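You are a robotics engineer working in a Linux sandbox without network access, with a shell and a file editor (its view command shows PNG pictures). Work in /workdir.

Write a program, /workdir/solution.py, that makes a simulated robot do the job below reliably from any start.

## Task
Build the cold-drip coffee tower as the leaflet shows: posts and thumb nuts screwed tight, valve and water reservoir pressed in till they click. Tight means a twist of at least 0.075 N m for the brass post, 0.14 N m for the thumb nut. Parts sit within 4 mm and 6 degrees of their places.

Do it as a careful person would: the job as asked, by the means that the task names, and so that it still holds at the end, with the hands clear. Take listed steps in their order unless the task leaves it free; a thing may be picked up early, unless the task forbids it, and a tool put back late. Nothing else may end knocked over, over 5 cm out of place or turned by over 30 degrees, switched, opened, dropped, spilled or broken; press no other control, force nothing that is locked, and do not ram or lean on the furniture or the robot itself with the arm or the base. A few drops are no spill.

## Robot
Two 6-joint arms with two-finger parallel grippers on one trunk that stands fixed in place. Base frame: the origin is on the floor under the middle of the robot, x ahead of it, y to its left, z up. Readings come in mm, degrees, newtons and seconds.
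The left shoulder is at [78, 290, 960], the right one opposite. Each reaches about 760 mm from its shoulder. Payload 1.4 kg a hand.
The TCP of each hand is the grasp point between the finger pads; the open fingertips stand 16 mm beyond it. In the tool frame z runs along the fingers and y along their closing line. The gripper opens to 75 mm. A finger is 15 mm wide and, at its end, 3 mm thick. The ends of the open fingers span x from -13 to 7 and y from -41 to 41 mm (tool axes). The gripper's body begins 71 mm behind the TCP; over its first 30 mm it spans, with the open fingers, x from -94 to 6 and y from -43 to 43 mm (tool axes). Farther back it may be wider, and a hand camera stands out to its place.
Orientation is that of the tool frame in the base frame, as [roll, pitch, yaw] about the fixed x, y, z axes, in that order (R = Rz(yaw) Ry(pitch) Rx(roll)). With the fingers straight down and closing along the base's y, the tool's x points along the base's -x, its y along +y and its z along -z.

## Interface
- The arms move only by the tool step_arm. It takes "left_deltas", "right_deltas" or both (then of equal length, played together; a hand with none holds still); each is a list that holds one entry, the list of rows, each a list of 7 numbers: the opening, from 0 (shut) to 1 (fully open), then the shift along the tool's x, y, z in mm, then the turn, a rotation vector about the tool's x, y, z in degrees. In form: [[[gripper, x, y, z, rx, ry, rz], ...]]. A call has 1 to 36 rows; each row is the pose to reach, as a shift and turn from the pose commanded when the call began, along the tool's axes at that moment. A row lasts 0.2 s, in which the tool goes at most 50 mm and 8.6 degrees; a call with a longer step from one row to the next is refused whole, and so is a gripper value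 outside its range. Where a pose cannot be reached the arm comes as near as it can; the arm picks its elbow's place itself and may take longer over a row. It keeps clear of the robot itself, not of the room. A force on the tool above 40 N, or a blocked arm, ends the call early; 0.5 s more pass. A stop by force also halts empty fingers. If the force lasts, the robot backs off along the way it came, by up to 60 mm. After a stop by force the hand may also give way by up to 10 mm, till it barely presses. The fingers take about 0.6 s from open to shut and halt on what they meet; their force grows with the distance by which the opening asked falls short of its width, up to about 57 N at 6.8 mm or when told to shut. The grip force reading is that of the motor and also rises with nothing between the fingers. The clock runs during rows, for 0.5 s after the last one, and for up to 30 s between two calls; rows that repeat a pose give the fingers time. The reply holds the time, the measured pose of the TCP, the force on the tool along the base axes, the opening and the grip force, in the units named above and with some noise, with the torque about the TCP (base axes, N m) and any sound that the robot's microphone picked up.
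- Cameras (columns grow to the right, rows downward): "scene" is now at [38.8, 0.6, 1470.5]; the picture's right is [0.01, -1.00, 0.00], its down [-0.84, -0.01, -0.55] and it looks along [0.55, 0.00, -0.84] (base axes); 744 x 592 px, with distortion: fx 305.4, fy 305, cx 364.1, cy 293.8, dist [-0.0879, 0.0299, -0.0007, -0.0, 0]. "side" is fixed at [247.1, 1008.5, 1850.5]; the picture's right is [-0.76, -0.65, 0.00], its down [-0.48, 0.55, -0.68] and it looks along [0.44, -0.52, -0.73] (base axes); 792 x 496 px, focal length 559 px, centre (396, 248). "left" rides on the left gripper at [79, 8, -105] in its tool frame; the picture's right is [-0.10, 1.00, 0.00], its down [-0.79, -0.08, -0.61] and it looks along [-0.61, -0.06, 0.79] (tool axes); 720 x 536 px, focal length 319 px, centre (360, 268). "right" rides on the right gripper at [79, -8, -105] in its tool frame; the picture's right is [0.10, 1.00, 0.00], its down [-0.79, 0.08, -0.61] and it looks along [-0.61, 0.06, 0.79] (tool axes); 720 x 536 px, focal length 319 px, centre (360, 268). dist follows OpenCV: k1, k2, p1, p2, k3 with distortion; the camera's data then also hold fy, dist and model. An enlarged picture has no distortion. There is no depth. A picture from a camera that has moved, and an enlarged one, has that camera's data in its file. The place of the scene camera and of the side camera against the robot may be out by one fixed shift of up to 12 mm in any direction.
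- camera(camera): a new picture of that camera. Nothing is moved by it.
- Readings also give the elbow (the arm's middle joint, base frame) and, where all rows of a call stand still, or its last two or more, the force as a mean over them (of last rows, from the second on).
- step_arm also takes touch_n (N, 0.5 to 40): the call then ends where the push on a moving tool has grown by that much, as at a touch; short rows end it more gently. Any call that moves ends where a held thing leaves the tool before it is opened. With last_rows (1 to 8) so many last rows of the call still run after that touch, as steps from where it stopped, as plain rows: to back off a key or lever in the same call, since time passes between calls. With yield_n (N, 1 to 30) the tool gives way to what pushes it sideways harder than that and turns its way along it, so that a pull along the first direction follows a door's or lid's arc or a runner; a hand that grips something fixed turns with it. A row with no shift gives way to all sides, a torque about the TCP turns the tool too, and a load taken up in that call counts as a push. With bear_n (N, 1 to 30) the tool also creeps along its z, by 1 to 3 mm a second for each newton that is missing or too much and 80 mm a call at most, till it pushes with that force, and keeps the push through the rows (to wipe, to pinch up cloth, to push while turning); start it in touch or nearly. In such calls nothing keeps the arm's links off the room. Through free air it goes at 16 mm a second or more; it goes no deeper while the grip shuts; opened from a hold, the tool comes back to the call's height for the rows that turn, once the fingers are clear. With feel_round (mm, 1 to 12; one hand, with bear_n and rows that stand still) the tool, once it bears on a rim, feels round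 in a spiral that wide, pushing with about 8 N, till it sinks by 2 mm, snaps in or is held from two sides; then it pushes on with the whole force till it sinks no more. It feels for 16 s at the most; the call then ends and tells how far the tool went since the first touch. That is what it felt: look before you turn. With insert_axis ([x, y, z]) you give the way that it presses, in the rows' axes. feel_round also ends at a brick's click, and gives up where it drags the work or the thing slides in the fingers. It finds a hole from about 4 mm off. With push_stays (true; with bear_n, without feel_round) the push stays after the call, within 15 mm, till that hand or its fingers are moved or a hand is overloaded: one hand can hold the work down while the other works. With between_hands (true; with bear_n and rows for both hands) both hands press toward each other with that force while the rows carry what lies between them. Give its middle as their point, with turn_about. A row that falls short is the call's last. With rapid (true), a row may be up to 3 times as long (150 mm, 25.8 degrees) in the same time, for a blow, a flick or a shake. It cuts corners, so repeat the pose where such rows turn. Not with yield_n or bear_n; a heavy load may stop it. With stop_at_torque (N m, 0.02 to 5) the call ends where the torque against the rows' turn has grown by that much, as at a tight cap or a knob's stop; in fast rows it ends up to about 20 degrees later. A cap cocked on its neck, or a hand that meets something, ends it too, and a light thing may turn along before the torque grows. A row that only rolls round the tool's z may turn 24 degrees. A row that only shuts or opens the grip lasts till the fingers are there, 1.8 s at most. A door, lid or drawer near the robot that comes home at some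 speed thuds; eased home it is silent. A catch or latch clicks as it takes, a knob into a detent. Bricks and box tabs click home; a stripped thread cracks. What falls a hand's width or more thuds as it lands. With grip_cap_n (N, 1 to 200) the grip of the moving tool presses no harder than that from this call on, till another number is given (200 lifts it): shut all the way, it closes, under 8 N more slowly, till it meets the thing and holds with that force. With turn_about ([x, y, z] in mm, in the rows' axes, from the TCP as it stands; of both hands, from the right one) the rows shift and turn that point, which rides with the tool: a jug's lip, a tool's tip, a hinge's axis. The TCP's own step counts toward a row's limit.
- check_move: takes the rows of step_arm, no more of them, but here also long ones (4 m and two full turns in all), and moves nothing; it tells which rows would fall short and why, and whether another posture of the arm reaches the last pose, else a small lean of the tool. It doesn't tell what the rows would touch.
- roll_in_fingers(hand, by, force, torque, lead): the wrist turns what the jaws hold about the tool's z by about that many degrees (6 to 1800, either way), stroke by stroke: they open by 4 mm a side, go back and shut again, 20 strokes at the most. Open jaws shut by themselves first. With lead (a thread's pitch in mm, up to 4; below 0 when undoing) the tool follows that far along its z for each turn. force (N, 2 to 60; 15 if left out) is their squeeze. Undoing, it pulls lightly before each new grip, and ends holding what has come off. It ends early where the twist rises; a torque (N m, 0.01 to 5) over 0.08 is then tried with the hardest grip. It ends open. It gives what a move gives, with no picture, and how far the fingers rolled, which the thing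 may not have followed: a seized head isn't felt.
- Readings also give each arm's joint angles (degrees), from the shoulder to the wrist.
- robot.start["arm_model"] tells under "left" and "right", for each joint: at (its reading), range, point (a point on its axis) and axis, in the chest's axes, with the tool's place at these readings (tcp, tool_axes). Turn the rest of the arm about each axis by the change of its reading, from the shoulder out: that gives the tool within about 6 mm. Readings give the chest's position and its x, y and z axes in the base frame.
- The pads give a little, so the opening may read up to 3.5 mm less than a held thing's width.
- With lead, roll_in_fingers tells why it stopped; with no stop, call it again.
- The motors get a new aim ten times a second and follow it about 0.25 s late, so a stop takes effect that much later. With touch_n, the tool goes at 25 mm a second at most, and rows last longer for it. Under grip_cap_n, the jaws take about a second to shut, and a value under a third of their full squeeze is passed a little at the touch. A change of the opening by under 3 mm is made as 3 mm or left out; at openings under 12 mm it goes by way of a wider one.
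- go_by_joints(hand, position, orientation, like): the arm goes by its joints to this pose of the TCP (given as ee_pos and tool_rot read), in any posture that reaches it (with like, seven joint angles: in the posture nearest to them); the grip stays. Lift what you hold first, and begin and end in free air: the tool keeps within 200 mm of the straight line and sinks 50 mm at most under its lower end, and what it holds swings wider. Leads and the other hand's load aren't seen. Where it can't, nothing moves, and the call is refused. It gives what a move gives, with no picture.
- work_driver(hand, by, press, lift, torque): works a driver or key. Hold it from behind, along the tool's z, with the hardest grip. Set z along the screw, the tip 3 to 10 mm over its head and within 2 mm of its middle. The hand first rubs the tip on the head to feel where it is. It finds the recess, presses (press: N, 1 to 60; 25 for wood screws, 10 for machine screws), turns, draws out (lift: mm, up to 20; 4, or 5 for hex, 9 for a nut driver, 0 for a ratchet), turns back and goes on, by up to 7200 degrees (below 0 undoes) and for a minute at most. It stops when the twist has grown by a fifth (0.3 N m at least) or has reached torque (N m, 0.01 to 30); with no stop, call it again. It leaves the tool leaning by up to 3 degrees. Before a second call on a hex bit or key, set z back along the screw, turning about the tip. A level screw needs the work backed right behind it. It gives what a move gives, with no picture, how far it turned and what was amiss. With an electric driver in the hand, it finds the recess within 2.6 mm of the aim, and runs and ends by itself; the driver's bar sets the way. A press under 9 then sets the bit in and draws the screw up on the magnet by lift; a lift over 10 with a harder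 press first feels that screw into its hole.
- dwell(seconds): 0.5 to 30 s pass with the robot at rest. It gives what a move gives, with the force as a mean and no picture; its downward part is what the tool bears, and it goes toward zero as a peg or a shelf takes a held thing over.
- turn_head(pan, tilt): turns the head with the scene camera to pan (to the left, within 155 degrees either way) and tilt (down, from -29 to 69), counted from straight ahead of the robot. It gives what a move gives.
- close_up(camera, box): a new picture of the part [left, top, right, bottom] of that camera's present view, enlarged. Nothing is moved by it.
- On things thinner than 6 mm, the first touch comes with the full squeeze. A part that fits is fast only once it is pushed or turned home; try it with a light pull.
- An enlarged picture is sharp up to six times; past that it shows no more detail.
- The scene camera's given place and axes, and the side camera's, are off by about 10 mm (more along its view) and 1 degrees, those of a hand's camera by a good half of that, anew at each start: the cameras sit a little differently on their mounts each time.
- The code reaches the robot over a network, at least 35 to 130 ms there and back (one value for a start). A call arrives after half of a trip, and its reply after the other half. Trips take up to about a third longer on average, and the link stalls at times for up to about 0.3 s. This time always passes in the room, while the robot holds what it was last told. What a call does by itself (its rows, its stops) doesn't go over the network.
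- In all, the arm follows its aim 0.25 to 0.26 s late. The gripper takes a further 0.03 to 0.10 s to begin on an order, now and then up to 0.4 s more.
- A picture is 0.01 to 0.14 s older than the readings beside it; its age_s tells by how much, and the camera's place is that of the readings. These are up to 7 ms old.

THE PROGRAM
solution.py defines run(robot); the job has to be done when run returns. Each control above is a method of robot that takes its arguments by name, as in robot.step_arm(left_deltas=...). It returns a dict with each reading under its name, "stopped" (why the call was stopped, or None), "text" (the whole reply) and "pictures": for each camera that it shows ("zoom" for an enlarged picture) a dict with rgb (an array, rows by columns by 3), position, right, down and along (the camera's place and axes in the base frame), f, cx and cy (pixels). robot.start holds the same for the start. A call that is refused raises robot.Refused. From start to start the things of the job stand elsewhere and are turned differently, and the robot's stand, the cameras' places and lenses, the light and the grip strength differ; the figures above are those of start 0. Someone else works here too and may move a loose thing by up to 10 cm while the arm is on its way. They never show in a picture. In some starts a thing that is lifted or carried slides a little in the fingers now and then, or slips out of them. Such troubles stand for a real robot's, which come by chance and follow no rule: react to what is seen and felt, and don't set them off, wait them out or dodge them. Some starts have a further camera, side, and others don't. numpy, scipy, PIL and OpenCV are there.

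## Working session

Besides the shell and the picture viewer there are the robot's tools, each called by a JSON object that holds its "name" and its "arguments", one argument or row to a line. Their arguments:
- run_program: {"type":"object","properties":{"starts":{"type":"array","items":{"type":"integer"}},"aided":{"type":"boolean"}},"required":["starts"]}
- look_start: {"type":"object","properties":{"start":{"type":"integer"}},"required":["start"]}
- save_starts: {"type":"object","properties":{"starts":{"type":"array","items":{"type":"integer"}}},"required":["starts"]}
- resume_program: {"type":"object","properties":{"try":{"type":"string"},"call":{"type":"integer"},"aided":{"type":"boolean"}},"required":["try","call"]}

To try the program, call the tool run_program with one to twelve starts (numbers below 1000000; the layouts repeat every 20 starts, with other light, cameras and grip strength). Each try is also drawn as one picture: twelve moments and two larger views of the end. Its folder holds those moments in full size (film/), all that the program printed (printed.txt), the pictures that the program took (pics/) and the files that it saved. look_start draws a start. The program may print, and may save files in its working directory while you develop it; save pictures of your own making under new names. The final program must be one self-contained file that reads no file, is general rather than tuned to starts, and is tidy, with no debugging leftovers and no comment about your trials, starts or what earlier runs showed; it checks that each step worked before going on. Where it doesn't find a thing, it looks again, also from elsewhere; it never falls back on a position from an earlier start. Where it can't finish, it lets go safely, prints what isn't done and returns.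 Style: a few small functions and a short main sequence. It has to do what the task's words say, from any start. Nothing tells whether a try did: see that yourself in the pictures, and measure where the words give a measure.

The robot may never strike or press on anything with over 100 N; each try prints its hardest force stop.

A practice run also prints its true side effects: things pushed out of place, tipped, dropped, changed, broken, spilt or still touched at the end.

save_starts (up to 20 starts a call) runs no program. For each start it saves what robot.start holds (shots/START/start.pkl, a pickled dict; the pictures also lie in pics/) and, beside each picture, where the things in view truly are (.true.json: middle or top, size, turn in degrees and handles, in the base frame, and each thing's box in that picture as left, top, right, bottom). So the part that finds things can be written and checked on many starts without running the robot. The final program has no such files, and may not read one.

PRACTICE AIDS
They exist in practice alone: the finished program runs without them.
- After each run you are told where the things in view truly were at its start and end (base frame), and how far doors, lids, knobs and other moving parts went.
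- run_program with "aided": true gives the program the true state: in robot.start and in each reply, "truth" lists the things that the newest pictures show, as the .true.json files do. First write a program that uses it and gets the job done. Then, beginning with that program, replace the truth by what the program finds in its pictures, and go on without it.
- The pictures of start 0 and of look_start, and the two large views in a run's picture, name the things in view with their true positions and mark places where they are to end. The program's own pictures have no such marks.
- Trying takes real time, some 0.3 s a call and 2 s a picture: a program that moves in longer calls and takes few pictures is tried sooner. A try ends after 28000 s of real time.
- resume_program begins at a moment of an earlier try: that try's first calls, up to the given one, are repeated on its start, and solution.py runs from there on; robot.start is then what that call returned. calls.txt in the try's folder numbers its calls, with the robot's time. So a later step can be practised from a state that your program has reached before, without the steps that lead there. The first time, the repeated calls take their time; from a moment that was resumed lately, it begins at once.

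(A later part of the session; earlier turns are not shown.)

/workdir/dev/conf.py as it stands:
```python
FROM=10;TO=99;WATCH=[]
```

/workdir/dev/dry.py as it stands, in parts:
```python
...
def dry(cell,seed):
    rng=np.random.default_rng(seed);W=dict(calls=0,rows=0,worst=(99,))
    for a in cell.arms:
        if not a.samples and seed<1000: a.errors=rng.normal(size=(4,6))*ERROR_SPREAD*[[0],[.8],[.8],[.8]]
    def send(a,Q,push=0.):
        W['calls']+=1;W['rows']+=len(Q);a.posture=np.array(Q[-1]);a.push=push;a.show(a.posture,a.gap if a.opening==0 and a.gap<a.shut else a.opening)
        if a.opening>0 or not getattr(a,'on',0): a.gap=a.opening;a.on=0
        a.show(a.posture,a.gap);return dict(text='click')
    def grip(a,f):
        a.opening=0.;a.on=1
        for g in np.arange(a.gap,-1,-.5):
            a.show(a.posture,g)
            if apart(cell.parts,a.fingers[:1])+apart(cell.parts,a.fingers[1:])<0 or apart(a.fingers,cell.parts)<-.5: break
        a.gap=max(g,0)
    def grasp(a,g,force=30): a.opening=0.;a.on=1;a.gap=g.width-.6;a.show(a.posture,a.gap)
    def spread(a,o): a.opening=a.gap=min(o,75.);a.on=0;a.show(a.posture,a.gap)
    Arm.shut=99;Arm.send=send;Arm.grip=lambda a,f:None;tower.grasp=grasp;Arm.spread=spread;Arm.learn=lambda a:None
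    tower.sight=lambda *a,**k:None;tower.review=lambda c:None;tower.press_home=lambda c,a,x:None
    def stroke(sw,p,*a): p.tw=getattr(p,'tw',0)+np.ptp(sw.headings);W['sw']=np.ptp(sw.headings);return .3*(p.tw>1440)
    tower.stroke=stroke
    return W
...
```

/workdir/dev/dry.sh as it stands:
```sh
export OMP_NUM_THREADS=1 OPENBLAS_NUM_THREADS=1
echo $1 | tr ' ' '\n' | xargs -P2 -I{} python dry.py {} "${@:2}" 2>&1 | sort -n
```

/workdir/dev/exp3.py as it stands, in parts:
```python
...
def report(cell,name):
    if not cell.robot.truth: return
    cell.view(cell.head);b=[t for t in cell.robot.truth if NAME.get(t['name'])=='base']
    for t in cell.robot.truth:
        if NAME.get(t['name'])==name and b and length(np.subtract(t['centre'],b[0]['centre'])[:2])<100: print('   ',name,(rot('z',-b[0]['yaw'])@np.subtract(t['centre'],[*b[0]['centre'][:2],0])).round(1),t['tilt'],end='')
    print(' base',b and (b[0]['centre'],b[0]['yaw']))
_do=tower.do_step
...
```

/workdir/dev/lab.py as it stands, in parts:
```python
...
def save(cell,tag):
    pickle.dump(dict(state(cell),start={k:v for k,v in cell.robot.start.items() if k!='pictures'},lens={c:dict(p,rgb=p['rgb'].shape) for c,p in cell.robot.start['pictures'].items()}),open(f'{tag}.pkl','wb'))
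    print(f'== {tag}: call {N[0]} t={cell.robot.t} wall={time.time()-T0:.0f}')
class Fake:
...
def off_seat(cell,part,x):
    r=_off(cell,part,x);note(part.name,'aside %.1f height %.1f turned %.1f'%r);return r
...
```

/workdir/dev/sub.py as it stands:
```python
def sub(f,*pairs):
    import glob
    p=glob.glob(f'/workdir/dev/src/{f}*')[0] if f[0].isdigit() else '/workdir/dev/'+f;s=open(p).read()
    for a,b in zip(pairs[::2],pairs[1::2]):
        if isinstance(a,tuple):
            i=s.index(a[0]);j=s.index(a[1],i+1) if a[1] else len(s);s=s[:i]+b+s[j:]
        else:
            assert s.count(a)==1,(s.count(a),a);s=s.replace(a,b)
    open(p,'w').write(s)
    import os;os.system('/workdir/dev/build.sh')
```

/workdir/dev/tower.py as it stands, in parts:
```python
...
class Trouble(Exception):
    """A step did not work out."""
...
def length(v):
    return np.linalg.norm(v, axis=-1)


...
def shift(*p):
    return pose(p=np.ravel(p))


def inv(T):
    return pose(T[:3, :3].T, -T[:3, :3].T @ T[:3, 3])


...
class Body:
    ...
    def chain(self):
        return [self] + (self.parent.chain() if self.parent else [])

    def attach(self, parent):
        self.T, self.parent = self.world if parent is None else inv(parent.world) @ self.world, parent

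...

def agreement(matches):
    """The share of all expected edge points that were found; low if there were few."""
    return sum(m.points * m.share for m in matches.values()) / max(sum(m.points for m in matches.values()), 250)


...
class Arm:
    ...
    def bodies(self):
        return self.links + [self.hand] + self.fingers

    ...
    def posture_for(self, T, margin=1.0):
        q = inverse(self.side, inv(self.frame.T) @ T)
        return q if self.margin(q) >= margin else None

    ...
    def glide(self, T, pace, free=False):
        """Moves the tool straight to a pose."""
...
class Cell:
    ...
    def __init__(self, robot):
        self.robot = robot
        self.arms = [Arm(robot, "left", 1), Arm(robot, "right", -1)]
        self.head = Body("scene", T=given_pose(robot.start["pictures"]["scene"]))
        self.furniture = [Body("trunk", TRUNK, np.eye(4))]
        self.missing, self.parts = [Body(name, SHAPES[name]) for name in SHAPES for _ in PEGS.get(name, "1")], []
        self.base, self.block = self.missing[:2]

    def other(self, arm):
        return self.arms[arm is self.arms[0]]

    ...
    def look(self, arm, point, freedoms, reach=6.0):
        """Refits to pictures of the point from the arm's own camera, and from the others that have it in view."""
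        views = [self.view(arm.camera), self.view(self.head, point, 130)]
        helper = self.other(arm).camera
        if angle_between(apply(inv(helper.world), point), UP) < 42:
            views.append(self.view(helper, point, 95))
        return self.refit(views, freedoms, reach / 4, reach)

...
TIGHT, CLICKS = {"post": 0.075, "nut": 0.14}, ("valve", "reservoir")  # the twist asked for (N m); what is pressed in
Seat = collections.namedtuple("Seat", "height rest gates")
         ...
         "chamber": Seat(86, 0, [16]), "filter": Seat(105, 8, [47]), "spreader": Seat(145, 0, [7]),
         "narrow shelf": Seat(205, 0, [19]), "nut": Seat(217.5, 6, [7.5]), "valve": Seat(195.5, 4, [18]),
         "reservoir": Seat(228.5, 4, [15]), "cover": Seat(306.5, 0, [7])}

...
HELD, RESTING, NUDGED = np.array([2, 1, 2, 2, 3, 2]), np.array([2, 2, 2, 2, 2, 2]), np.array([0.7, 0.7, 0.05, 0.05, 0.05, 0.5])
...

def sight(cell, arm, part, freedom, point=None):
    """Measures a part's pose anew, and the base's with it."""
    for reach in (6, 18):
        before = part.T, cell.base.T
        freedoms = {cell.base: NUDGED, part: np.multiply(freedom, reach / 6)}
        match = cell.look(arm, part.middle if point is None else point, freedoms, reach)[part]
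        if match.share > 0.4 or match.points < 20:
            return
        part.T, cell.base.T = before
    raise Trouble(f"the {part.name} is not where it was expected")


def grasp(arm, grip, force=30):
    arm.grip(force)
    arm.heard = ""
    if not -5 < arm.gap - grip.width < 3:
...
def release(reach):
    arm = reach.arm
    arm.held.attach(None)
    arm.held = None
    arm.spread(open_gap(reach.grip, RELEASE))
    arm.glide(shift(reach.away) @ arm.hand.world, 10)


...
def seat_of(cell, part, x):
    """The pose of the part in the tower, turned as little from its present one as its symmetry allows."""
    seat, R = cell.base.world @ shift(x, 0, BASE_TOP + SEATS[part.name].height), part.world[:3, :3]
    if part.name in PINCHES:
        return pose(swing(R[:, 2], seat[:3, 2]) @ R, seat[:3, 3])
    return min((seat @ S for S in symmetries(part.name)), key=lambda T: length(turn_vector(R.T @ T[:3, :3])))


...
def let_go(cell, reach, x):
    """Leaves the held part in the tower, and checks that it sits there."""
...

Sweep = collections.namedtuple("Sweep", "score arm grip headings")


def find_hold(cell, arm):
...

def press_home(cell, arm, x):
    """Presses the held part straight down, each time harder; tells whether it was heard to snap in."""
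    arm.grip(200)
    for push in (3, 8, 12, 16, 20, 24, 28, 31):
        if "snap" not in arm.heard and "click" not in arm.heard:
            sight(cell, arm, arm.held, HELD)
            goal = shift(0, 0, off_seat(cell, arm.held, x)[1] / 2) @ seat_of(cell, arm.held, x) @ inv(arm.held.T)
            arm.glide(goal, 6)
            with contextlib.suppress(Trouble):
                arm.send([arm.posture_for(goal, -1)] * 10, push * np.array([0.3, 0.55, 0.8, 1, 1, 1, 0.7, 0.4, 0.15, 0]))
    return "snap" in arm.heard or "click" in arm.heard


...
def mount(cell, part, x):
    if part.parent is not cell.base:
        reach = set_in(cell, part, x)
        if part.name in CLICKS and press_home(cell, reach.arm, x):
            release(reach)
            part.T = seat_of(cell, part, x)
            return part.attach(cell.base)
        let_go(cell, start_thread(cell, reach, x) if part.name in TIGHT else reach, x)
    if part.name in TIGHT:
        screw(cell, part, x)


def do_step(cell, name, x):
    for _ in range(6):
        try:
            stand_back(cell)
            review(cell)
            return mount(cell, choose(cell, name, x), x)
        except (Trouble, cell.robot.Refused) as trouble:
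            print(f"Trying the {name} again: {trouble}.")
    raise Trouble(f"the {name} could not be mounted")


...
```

```bash
cd /workdir/dev && python - <<'EOF'
from sub import sub
sub('70',('def sight(','def grasp('),'''def sight(cell, arm, part, freedom, point=None):
    """Measures a part's pose anew, and the base's with it."""
    point = part.middle if point is None else point
    tower = [other for other in cell.parts if cell.base in other.chain() and length((point - cell.base.middle)[:2]) < 100]
    for reach in (6, 18):
        before = part.T, cell.base.T
        matches = cell.look(arm, point, {cell.base: NUDGED * reach / 6, part: np.multiply(freedom, reach / 6)}, reach)
        amiss = [bodies[0] for bodies in ([part], tower) if agreement({b: matches[b] for b in bodies}, 25, 0.6) < cell.strictness]
        if not amiss:
            return
        part.T, cell.base.T = before
    raise Trouble(f"the {amiss[0].name} is not where it was expected")


''','"valve": Seat(195.5, 4, [18])','"valve": Seat(195.3, 2, [18])','"reservoir": Seat(228.5, 4, [15])','"reservoir": Seat(228.4, 2, [15])')
sub('30',('def agreement(',None),'''def agreement(matches, enough=250, unseen=0.0):
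    """The share of all expected edge points that were found; those short of enough count as unseen."""
    points = sum(m.points for m in matches.values())
    return (sum(m.points * m.share for m in matches.values()) + unseen * max(enough - points, 0)) / max(points, enough)


''')
sub('45','''        self.base, self.block = self.missing[:2]
''','''        self.base, self.block = self.missing[:2]
        self.strictness = 0.45  # a part that shows less than this share of its edges counts as moved
''')
sub('80',('def press_home(',None),'''def press_home(cell, reach, x):
    """Presses the held part straight down, each time harder, till it is heard to snap in; then lets go."""
    arm, part = reach.arm, reach.arm.held
    arm.grip(200)
    for push in (4, 14, 19, 23, 27, 31):
        if "snap" not in arm.heard:
            sight(cell, arm, part, HELD)
            goal = shift(0, 0, off_seat(cell, part, x)[1] / 2) @ seat_of(cell, part, x) @ inv(part.T)
            arm.glide(goal, 6)
            with contextlib.suppress(Trouble):
                arm.send([arm.posture_for(goal, -1)] * len(PULSE), push * PULSE)
    release(reach)
    part.T = seat_of(cell, part, x)
    if "snap" not in arm.heard:
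        raise Trouble(f"the {part.name} has not snapped in")
    part.attach(cell.base)


''','''Sweep = collections.namedtuple("Sweep", "score arm grip headings")
''','''Sweep = collections.namedtuple("Sweep", "score arm grip headings")
PULSE = np.array([0.3, 0.55, 0.8, 1, 1, 1, 1, 0.7, 0.4, 0.15, 0])  # a push, row by row
''')
sub('90',('        if part.name in CLICKS and press_home','        let_go('),'''        if part.name in CLICKS:
            return press_home(cell, reach, x)
''','''    for _ in range(6):
        try:
''','''    for cell.strictness in np.linspace(0.45, 0.3, 8):
        try:
''')
sub('dry.py',"tower.press_home=lambda c,a,x:None","tower.press_home=lambda c,r,x:release(r)")
EOF
echo "FROM=None;TO=99;WATCH=[]" > conf.py; sed -i "s/    print(f'== {tag}: call {N\[0\]} t={cell.robot.t} wall={time.time()-T0:.0f}')/    print(f'{tag}@{N[0]} w{time.time()-T0:.0f}',end=' ')/" lab.py; python - <<'EOF'
from sub import sub
sub('exp3.py',"print('   ',name,(rot","print(name,(rot",".round(1),t['tilt'],end='')",".round().astype(int),t['tilt'] or '',end='')","    print(' base',b and (b[0]['centre'],b[0]['yaw']))","    print(end='| ')")
EOF
bash dry.sh 21 valve cover
```

```text
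21 4s vaR coR
```

{"name": "run_program", "arguments": {
  "starts": [41,53,54],
  "aided": true
}}

```text
start 41: the program ran to its end; ended at 2441 s after 1216 calls; force stops 0; side effects: none; picture: runs/028_start41/film.png
truly, at the start (base frame, mm): drip tower base middle [531.0, 13.0, 755.0], turned -94.0 degrees; wide-holed shelf middle [425.0, 25.0, 746.0], turned -93.0 degrees; narrow-holed shelf middle [312.0, 40.0, 746.0], turned -107.0 degrees; coffee flask middle [484.0, 310.0, 777.0], turned 1.0 degrees; amber brewing chamber middle [358.0, 214.0, 773.0], turned 158.0 degrees; steel filter middle [270.0, -121.0, 759.0], turned 68.0 degrees; drip spreader middle [548.0, 205.0, 749.0], turned 18.0 degrees; reservoir cover middle [345.0, 306.0, 754.0], turned -22.0 degrees; brass post middle [529.0, -246.0, 876.0], turned -96.0 degrees; thumb nut middle [455.0, -228.0, 776.0], turned -96.0 degrees; brass post middle [522.0, -310.0, 876.0], turned -96.0 degrees; thumb nut middle [448.0, -293.0, 776.0], turned -96.0 degrees; drip valve middle [342.0, -115.0, 756.0], turned -46.0 degrees; water reservoir middle [528.0, -155.0, 792.0], turned -96.0 degrees; parts block middle [496.0, -222.0, 757.0], turned -96.0 degrees; leaflet middle [747.0, 137.0, 873.0], turned -98.0 degrees
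truly, at the end (base frame, mm): drip tower base middle [561.0, 16.0, 755.0], turned -119.0 degrees; wide-holed shelf middle [561.0, 15.0, 856.0], turned -119.0 degrees; narrow-holed shelf middle [561.0, 17.0, 971.0], turned -118.0 degrees; coffee flask middle [562.0, 15.0, 797.0], turned -53.0 degrees; amber brewing chamber middle [562.0, 14.0, 879.0], turned 120.0 degrees; steel filter middle [562.0, 13.0, 885.0], turned 80.0 degrees; drip spreader middle [562.0, 13.0, 915.0], turned -30.0 degrees; reservoir cover middle [345.0, 306.0, 754.0], turned -22.0 degrees; brass post middle [597.0, 82.0, 872.0], turned -88.0 degrees; thumb nut middle [597.0, 82.0, 989.0], turned -124.0 degrees; brass post middle [525.0, -50.0, 872.0], turned -101.0 degrees; thumb nut middle [525.0, -50.0, 989.0], turned 75.0 degrees; drip valve middle [561.0, 17.0, 979.0], turned -141.0 degrees; water reservoir middle [528.0, -155.0, 792.0], turned -96.0 degrees; parts block middle [496.0, -222.0, 757.0], turned -96.0 degrees; leaflet middle [695.0, -306.0, 873.0], turned 84.0 degrees
truly, parts that move: till key seven slides from 0 (shut) to 4 (open) mm: -0 at the start, -0 to -0 on the way, -0 at the end
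base 0.8; block 0.78; wide shelf 0.93; narrow shelf 0.9; post 0.87; post 0.85; flask 0.7; chamber 0.81; filter 0.76; spreader 0.82; nut 0.64; nut 0.63; valve 0.87; reservoir 0.77; cover 0.88; step0@49 w210 post [-75   0 872] | step1@146 w539 post [-75  -1 872] post [ 74   0 872] | step2@241 w804 flask [  0   0 797] | step3@282 w867 wide shelf [  0  -1 856] | step4@378 w1025 chamber [  0   1 879] | step5@430 w1099 filter [  0  -1 885] | step6@476 w1181 spreader [ -1   1 915] | step7@517 w1248 narrow shelf [  0   0 971] | step8@583 w1366 nut [-74   0 989] | step9@687 w2038 [782] STOPPED stopped in row 7 (right hand): the held thing left the tool; the commanded pose is now the measured one
Trying the nut again: the right arm was stopped: stopped in row 7 (right hand): the held thing left the tool; the commanded pose is now the measured one.
base 0.8; Trying the nut again: the nut is not where it was expected.
Trying the nut again: the nut is not where it was expected.
Trying the nut again: the nut is not where it was expected.
Trying the nut again: the nut is not where it was expected.
Trying the nut again: the nut is not where it was expected.
nut [-74  14 991] 4nut [ 75  15 991] 4| step10@1036 w4992 base 0.76; [1081] heard snap
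valve [ -1   0 979] | step11@1084 w5176 Trying the reservoir again: the left hand did not get its grip.
Trying the reservoir again: the left hand did not get its grip.
Trying the reservoir again: the left hand did not get its grip.
Trying the reservoir again: the left hand did not get its grip.
Trying the reservoir again: the left hand did not get its grip.
Trying the reservoir again: the left hand did not get its grip.
Trying the reservoir again: the left hand did not get its grip.
Trying the reservoir again: row 1 steps farther than a row can; nothing moved.
Stopping, as the reservoir could not be mounted. Not done: reservoir, cover.

start 53: the program ran to its end; ended at 2037 s after 1130 calls; force stops 0; side effects: none; picture: runs/028_start53/film.png
truly, at the start (base frame, mm): drip tower base middle [662.0, -70.0, 755.0], turned -94.0 degrees; wide-holed shelf middle [549.0, -66.0, 746.0], turned -94.0 degrees; narrow-holed shelf middle [436.0, -28.0, 746.0], turned 83.0 degrees; coffee flask middle [494.0, 214.0, 777.0], turned 16.0 degrees; amber brewing chamber middle [542.0, 93.0, 773.0], turned -98.0 degrees; steel filter middle [441.0, -201.0, 759.0], turned 112.0 degrees; drip spreader middle [450.0, 109.0, 749.0], turned 80.0 degrees; reservoir cover middle [589.0, 177.0, 754.0], turned -71.0 degrees; brass post middle [604.0, -310.0, 876.0], turned -89.0 degrees; thumb nut middle [529.0, -301.0, 776.0], turned -89.0 degrees; brass post middle [605.0, -375.0, 876.0], turned -89.0 degrees; thumb nut middle [530.0, -366.0, 776.0], turned -89.0 degrees; drip valve middle [366.0, -211.0, 756.0], turned -77.0 degrees; water reservoir middle [593.0, -220.0, 792.0], turned -89.0 degrees; menu stand middle [468.0, 520.0, 1006.0], turned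 -102.0 degrees; parts block middle [569.0, -290.0, 757.0], turned -89.0 degrees
truly, at the end (base frame, mm): drip tower base middle [667.0, -72.0, 755.0], turned -107.0 degrees; wide-holed shelf middle [667.0, -72.0, 856.0], turned -108.0 degrees; narrow-holed shelf middle [667.0, -73.0, 971.0], turned 72.0 degrees; coffee flask middle [668.0, -72.0, 797.0], turned -33.0 degrees; amber brewing chamber middle [668.0, -73.0, 879.0], turned -128.0 degrees; steel filter middle [667.0, -74.0, 885.0], turned 114.0 degrees; drip spreader middle [668.0, -73.0, 915.0], turned 70.0 degrees; reservoir cover middle [666.0, -73.0, 1081.0], turned -129.0 degrees; brass post middle [690.0, 0.0, 872.0], turned -73.0 degrees; thumb nut middle [690.0, 0.0, 991.0], turned 129.0 degrees; brass post middle [645.0, -143.0, 872.0], turned -79.0 degrees; thumb nut middle [645.0, -143.0, 989.0], turned -105.0 degrees; drip valve middle [667.0, -73.0, 979.0], turned -158.0 degrees; water reservoir middle [667.0, -73.0, 1031.0], turned -82.0 degrees; menu stand middle [468.0, 520.0, 1006.0], turned -102.0 degrees
truly, parts that move: till espresso key slides from 0 (shut) to 4 (open) mm: -0 at the start, -0 to -0 on the way, -0 at the end; till key seven slides from 0 (shut) to 4 (open) mm: -0 at the start, -0 to -0 on the way, -0 at the end
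base 0.72; block 0.56; wide shelf 0.91; narrow shelf 0.92; post 0.83; post 0.82; flask 0.72; chamber 0.7; filter 0.74; spreader 0.81; nut 0.62; nut 0.57; valve 0.87; reservoir 0.74; cover 0.81; step0@49 w201 post [-75  -1 872] | step1@153 w548 post [-75   0 872] post [ 75   1 872] | step2@303 w931 base 0.74; flask [ -1   2 797] | step3@346 w1013 wide shelf [  0   0 856] | step4@446 w1176 Trying the chamber again: the chamber is not where it was expected.
chamber 0.76; chamber [  0   0 879] | step5@514 w1283 filter [ -2  -1 885] | step6@558 w1353 spreader [ -1   2 915] | step7@638 w1495 narrow shelf [ -1   1 971] | step8@704 w1608 nut [-75   0 991] | step9@828 w2509 nut [-76   1 991] nut [ 75   0 989] | step10@933 w3236 [1009] heard snap
valve [  1   0 979] | step11@1012 w3416 [1065] heard snap
reservoir [   1    0 1031] | step12@1068 w3565 cover [   1   -1 1081] | The tower is built.

start 54: the program ran to its end; ended at 1949 s after 1153 calls; force stops 0; side effects: none; picture: runs/028_start54/film.png
truly, at the start (base frame, mm): drip tower base middle [624.0, 144.0, 755.0], turned -130.0 degrees; wide-holed shelf middle [519.0, 207.0, 746.0], turned -119.0 degrees; narrow-holed shelf middle [426.0, 254.0, 746.0], turned -129.0 degrees; coffee flask middle [526.0, 454.0, 777.0], turned 150.0 degrees; amber brewing chamber middle [649.0, 440.0, 773.0], turned 149.0 degrees; steel filter middle [296.0, 147.0, 759.0], turned -131.0 degrees; drip spreader middle [779.0, 343.0, 749.0], turned 48.0 degrees; reservoir cover middle [569.0, 361.0, 754.0], turned -33.0 degrees; brass post middle [426.0, -76.0, 876.0], turned -130.0 degrees; thumb nut middle [375.0, -20.0, 776.0], turned -130.0 degrees; brass post middle [384.0, -126.0, 876.0], turned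 -130.0 degrees; thumb nut middle [333.0, -70.0, 776.0], turned -130.0 degrees; drip valve middle [389.0, 48.0, 765.0], turned 126.0 degrees; water reservoir middle [331.0, 276.0, 769.0], turned 157.0 degrees; parts block middle [412.0, -38.0, 757.0], turned -130.0 degrees; leaflet middle [538.0, -229.0, 873.0], turned 51.0 degrees
truly, at the end (base frame, mm): drip tower base middle [623.0, 146.0, 755.0], turned -130.0 degrees; wide-holed shelf middle [623.0, 145.0, 856.0], turned 50.0 degrees; narrow-holed shelf middle [624.0, 146.0, 971.0], turned -130.0 degrees; coffee flask middle [625.0, 145.0, 797.0], turned 110.0 degrees; amber brewing chamber middle [624.0, 144.0, 879.0], turned 120.0 degrees; steel filter middle [625.0, 144.0, 885.0], turned -109.0 degrees; drip spreader middle [625.0, 143.0, 915.0], turned 18.0 degrees; reservoir cover middle [624.0, 146.0, 1081.0], turned -103.0 degrees; brass post middle [672.0, 203.0, 872.0], turned -90.0 degrees; thumb nut middle [672.0, 203.0, 989.0], turned -116.0 degrees; brass post middle [575.0, 88.0, 872.0], turned -100.0 degrees; thumb nut middle [575.0, 88.0, 989.0], turned -123.0 degrees; drip valve middle [624.0, 146.0, 979.0], turned 149.0 degrees; water reservoir middle [624.0, 146.0, 1031.0], turned -180.0 degrees
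base 0.49; block 0.86; wide shelf 0.59; narrow shelf 0.62; post 0.88; post 0.86; flask 0.61; chamber 0.69; filter 0.72; spreader 0.78; nut 0.59; nut 0.57; valve 0.34; reservoir 0.72; cover 0.81; step0@54 w226 valve 0.34; valve 0.48; post [-75   0 872] | step1@194 w636 post [-75   0 872] post [ 75  -1 872] | step2@294 w894 flask [ -1   1 797] | step3@337 w962 wide shelf [  1  -1 856] | step4@458 w1162 chamber [ -1   2 879] | step5@506 w1240 Trying the filter again: the left hand did not get its grip.
filter 0.77; filter [  0   1 885] | step6@569 w1338 Trying the spreader again: no grip brought the spreader from where it lay to its place.
spreader 0.87; Trying the spreader again: no grip brought the spreader from where it lay to its place.
spreader 0.86; spreader [  1   2 915] | step7@658 w1479 [677] STOPPED stopped in row 6 (right hand): the held thing left the tool; the commanded pose is now the measured one
Trying the narrow shelf again: the right arm was stopped: stopped in row 6 (right hand): the held thing left the tool; the commanded pose is now the measured one.
narrow shelf 0.88; narrow shelf [  0   0 971] | step8@748 w1647 nut [-75   1 989] | step9@859 w2377 nut [-75   1 989] nut [ 75   1 989] | step10@966 w3019 [1020] heard snap
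valve [ -1   1 979] | step11@1023 w3148 [1084] heard snap
reservoir [  -1    1 1031] | step12@1087 w3320 cover [  -1    1 1081] | The tower is built.
```

```bash
cd /workdir; ls; ls dev dev/src; ls runs | tail -12; wc dev/src/*.py
```

```text
dev
pics
runs
shots
solution.py
start0
dev:
__pycache__
ba.py
build.sh
cal_006_start1.pkl
cal_006_start10.pkl
cal_006_start13.pkl
cells
cells_old
collect.py
conf.py
dbg.py
dry.py
dry.sh
dry30.txt
dv.py
errs.pkl
exp1.py
exp2.py
exp3.py
exp4.py
kin.py
kin0.py
lab.py
mv.sh
src
sub.py
sv.sh
sv34.txt
t1.py
t10.py
t11.py
t12.py
t13.py
t14.py
t15.py
t16.py
t17.py
t18.py
t19.py
t2.py
t20.py
t21.py
t22.py
t23.py
t24.py
t25.py
t26.py
t3.py
t30.py
t31.py
t32.py
t33.py
t34.py
t35.py
t36.py
t37.py
t38.py
t4.py
t40.py
t41.py
t42.py
t43.py
t44.py
t45.py
t5.py
t6.py
t7.py
t8.py
t9.py
tile.py
tower.py
tower_v1.py
true_reservoir.pkl
true_valve.pkl
truecams.pkl
truths.py

dev/src:
10_geometry.py
20_solids.py
25_parts.py
30_vision.py
40_arm.py
45_cell.py
50_grips.py
60_survey.py
70_handling.py
80_fastening.py
90_main.py
022_start38
022_start39
023_start21
023_start27
023_start28
024_start28
025_start28
026_start21
027_start28
028_start41
028_start53
028_start54
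  180   790  5569 dev/src/10_geometry.py
  217  1169  9300 dev/src/20_solids.py
   77   791  5188 dev/src/25_parts.py
  201  1234 10055 dev/src/30_vision.py
  219  1376 11879 dev/src/40_arm.py
  187  1277 10464 dev/src/45_cell.py
  165  1173  8417 dev/src/50_grips.py
  191  1277  9730 dev/src/60_survey.py
  309  1937 14617 dev/src/70_handling.py
  175  1107  8694 dev/src/80_fastening.py
   69   315  2716 dev/src/90_main.py
 1990 12446 96629 total
```

```bash
cd /workdir/dev; cat src/80_fastening.py src/90_main.py
```

```text
# ---------------------------------------------------------------- screwing and pressing

Sweep = collections.namedtuple("Sweep", "score arm grip headings")
PULSE = np.array([0.3, 0.55, 0.8, 1, 1, 1, 1, 0.7, 0.4, 0.15, 0])  # a push, row by row


def find_hold(cell, arm):
    """A pose in which the shut fingertips touch the base, with the hand well over to its own side."""
    choices = []
    spots = apply(cell.base.world, list(itertools.product((-84, -58, -35, 0, 35, 58, 84), (-35, 35), [BASE_TOP])))
    for spot, heading, (dip, roll) in itertools.product(spots, range(-90, 91, 15), POKES):
        T = tool_pose(spot, heading, dip, roll) @ shift(-FINGERTIP)
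        postures = [arm.posture_for(shift(0, 0, z) @ T, 4) for z in (8, 30)]
        choices.append((strain(postures) + abs(roll) / 15 - arm.side * (T[1, 3] + apply(T, WRIST_IN_TOOL)[1]) / 20, T, postures))
    for cost, T, postures in sorted(choices, key=first):
        if cost < np.inf and cell.clearance(arm, postures, 0, cell.other(arm).bodies, 13).min() > 4:
            return T


def find_sweep(cell, arm, part):
    """The grip with which a standing part can be turned farthest in one stroke, and the headings it passes."""
    best, headings = Sweep(0, arm, None, []), np.arange(150, -151, -6)
    for grip in grips(part.name):
        postures = [arm.posture_for(pose(rot("z", h), part.world[:3, 3]) @ grip.tool, 6) for h in headings]
        free = np.array([q is not None and abs(q[4] - 90) < 68 and q[2] > 38 for q in postures])
        if 6 * free.sum() - grip.cost > max(best.score, 20):
            free[free] = cell.clearance(arm, list(itertools.compress(postures, free)), open_gap(grip), (), 12) > 2.5
            run = max((list(run) for ok, run in itertools.groupby(range(len(free)), free.__getitem__) if ok), key=len, default=[])
            if 6 * len(run) - grip.cost > best.score:
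                best = Sweep(6 * len(run) - grip.cost, arm, grip, headings[run])
    return best


def plan_screwing(cell, part):
    """The best Sweep of one hand, and the pose in which the other holds the base down meanwhile."""
    plans = []
    for helper in cell.arms:
        hold = find_hold(cell, helper)
        if hold is not None:
            with posed(helper, helper.posture_for(hold), 0):
                plans.append((find_sweep(cell, cell.other(helper), part), hold))
    if not any(sweep.score for sweep, _ in plans):
        raise Trouble(f"no room to turn the {part.name}")
    return max(plans, key=lambda plan: plan[0].score)


def path_round(sweep, part):
    """The postures in which the hand passes round the part's axis, clockwise."""
    path = [sweep.arm.posture_for(pose(rot("z", h), part.world[:3, 3]) @ sweep.grip.tool, -1) for h in sweep.headings]
    if any(q is None for q in path):
        raise Trouble(f"the {sweep.arm.name} arm cannot turn the {part.name}")
    return path


def twist_on(arm, part):
    """The clockwise torque (N m) that the hand puts on the part, from how far the joints give way sideways."""
    J = jacobian(arm.side, arm.posture, apply(inv(arm.frame.T), part.middle))
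    return np.linalg.solve(J.T, STIFFNESS * arm.yielded * [1, 0, 0, 0, 1, 1])[5]


def hold_down(cell, arm, hold):
    """Presses the base onto the table with the shut fingertips."""
    arm.spread(0)
    cell.travel(arm, arm.posture_for(shift(0, 0, 30) @ hold))
    sight(cell, arm, cell.base, NUDGED)
    arm.glide(shift(0, 0, 5) @ hold, 10, free=True)
    arm.glide(hold, 4)
    arm.send([arm.posture] * 6, push=12)


def way_in(cell, sweep, part):
    """Poses of the tool that lead from free air to the part, and round it to the middle of the sweep."""
    middle = np.median(sweep.headings)
    tools = [pose(rot("z", h), part.world[:3, 3]) @ sweep.grip.tool for h in sorted(sweep.headings, key=lambda h: abs(h - middle))]
    for tool, rise in itertools.product(tools, (0, 0.7, -0.4)):
        outside = shift(45 * unit(rise * UP - tool[:3, 2])) @ tool
        if cell.room(sweep.arm, [outside, blend(outside, tool, 0.6)], [part]) > 5:
            return outside, tool, tools[0]
    raise Trouble(f"no way in to the {part.name}")


def take_hold(cell, sweep, part, way):
    """Puts the open fingers round the part and tries the stroke, to learn the arm's errors along it."""
    arm, middle = sweep.arm, len(sweep.headings) // 2
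    cell.travel(arm, arm.posture_for(way[0]))
    sight(cell, arm, part, NUDGED / 4)
    for T, pace in zip(way[1:], (12, 60)):
        arm.glide(T, pace, free=True)
    for leg in (np.s_[middle::-1], np.s_[:middle + 1], np.s_[middle:]):
        arm.follow(path_round(sweep, part)[leg], 60, free=True)
        sight(cell, arm, part, NUDGED / 4)
        arm.learn()


def stroke(sweep, part, shut):
    """Ends the stroke under way, swings back open, and turns on till the wrist is straight; returns the twist felt there."""
    arm, path = sweep.arm, path_round(sweep, part)
    here, straight = span(path - arm.posture).argmin(), max(3, np.abs(np.array(path)[:, 4] - 90).argmin())
    legs = [(eased(arm.side, path[here:] + path[-1:], 70), arm.opening),
            (path[-1:] + eased(arm.side, path[::-1], 100), open_gap(sweep.grip)),
            (path[:1] + eased(arm.side, path[:straight + 1], 70), shut)]
    postures, openings = zip(*[(q, opening) for leg, opening in legs for q in leg])
    for k in range(0, len(postures), 36):
        arm.send(postures[k:k + 36], 0, openings[k:k + 36])
    return twist_on(arm, part)


def tighten(sweep, part):
    """Strokes for all the turns of the thread, and on till the twist has risen by what is asked, or for two turns more."""
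    per_turn, pitch, twists = 360 / np.ptp(sweep.headings), 1.0, []
    needed = int(SEATS[part.name].rest / pitch * per_turn) + 1
    while len(twists) < needed + 2 * per_turn:
        gently = part.name == "nut" and len(twists) < needed + per_turn
        twists.append(stroke(sweep, part, (sweep.grip.width - 5) * gently))
        if len(twists) >= needed + max(2, per_turn / 2) and min(twists[-2:]) > np.median(twists[:needed]) + 1.3 * TIGHT[part.name]:
            break


def start_thread(cell, reach, x):
    """Gives the held part a short turn under a light push, so that its thread catches; returns the turned Reach."""
    arm, axis = reach.arm, reach.arm.held.world[:3, 3]
    for angle in range(-30, 0, 5):
        R = rot("z", angle)
        if cell.room(arm, [about(axis, R) @ shift(share * reach.away) @ arm.hand.world for share in (0, 0.5, 1)], [arm.held]) > 3:
            arm.send([arm.posture] * 2, 3)
            arm.send([arm.posture_for(about(axis, rot("z", a)) @ arm.hand.world, -5) for a in np.linspace(0, angle, 8)], 3)
            arm.send([arm.posture] * 2)
            sight(cell, arm, arm.held, HELD, axis)
            if off_seat(cell, arm.held, x)[0] > 2.5:
                raise Trouble(f"the thread of the {arm.held.name} does not catch")
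            return reach._replace(away=R @ reach.away)
    return reach


def screw(cell, part, x):
    """Screws a part down stroke by stroke, till the fingers slip on it at more than the twist asked for."""
    stand_back(cell)
    sweep, hold = plan_screwing(cell, part)
    arm, helper = sweep.arm, cell.other(sweep.arm)
    hold_down(cell, helper, hold)
    arm.spread(open_gap(sweep.grip))
    way = way_in(cell, sweep, part)
    take_hold(cell, sweep, part, way)
    tighten(sweep, part)
    arm.spread(open_gap(sweep.grip))
    for T, pace in zip(way[::-1], (60, 60, 15)):
        arm.glide(T, pace)
    helper.send([helper.posture] * 5)
    helper.glide(shift(0, 0, 30) @ helper.hand.world, 10)
    height, rest = SEATS[part.name][:2]
    part.T = shift(x, 0, BASE_TOP + height + rest / 2)
    sight(cell, arm, part, [0.2, 0.2, 3, 0.1, 0.1, 0], part.world[:3, 3] + 20 * UP)
    if off_seat(cell, part, x)[1] > 0.7 * rest:
        raise Trouble(f"the {part.name} has not gone down its thread")
    part.T = shift(x, 0, BASE_TOP + height)


def press_home(cell, reach, x):
    """Presses the held part straight down, each time harder, till it is heard to snap in; then lets go."""
    arm, part = reach.arm, reach.arm.held
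    arm.grip(200)
    for push in (4, 14, 19, 23, 27, 31):
        if "snap" not in arm.heard:
            sight(cell, arm, part, HELD)
            goal = shift(0, 0, off_seat(cell, part, x)[1] / 2) @ seat_of(cell, part, x) @ inv(part.T)
            arm.glide(goal, 6)
            with contextlib.suppress(Trouble):
                arm.send([arm.posture_for(goal, -1)] * len(PULSE), push * PULSE)
    release(reach)
    part.T = seat_of(cell, part, x)
    if "snap" not in arm.heard:
        raise Trouble(f"the {part.name} has not snapped in")
    part.attach(cell.base)


# ---------------------------------------------------------------- the job

# The leaflet's steps: each part, and where along the base it goes.
STEPS = [("post", -POST_SPAN), ("post", POST_SPAN), ("flask", 0), ("wide shelf", 0), ("chamber", 0), ("filter", 0),
         ("spreader", 0), ("narrow shelf", 0), ("nut", -POST_SPAN), ("nut", POST_SPAN), ("valve", 0), ("reservoir", 0),
         ("cover", 0)]


def get_ready(cell):
    """Clears the view, finds all things, and measures the arms against them."""
    for arm in cell.arms:
        raised = arm.posture + (PARKED - arm.posture) * (0.08, 0.35, 0.35, 0.35, 0.35, 0.35)
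        arm.follow(densely([arm.posture, raised, PARKED], 40), 60, free=True)
    survey(cell, cell.panorama(cell.head, cuboid(200, 950, -700, 700, TABLE, TABLE + 100)))
    for arm in cell.arms:
        cell.fit_mount(arm)
        cell.calibrate(arm)
        cell.park(arm)


def choose(cell, name, x):
    """The part for a step: the one that is already in its place or in a hand, or else a loose one."""
    parts = [part for part in cell.named(name) if part.parent is not cell.base or abs(part.T[0, 3] - x) < 10]
    if not parts or cell.base in cell.missing:
        raise Trouble(f"the {'base' if parts else name} is nowhere to be seen")
    return min(parts, key=lambda part: (part.parent is None, length(part.middle - cell.base.middle)))


def mount(cell, part, x):
    if part.parent is not cell.base:
        reach = set_in(cell, part, x)
        if part.name in CLICKS:
            return press_home(cell, reach, x)
        let_go(cell, start_thread(cell, reach, x) if part.name in TIGHT else reach, x)
    if part.name in TIGHT:
        screw(cell, part, x)


def do_step(cell, name, x):
    for cell.strictness in np.linspace(0.45, 0.3, 8):
        try:
            stand_back(cell)
            review(cell)
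            return mount(cell, choose(cell, name, x), x)
        except (Trouble, cell.robot.Refused) as trouble:
            print(f"Trying the {name} again: {trouble}.")
    raise Trouble(f"the {name} could not be mounted")


def finish(cell):
    """Lays down whatever a hand still holds, and parks the arms."""
    for arm in cell.arms * 2:
        with contextlib.suppress(Trouble, cell.robot.Refused):
            stand_back(cell)
            if arm.held:
                put_down(cell, arm)


def run(robot):
    cell, steps = Cell(robot), list(STEPS)
    try:
        get_ready(cell)
        while steps:
            do_step(cell, *steps[0])
            steps.pop(0)
        print("The tower is built.")
    except (Trouble, robot.Refused) as trouble:
        print(f"Stopping, as {trouble}. Not done: {', '.join(name for name, _ in steps)}.")
    finish(cell)
```

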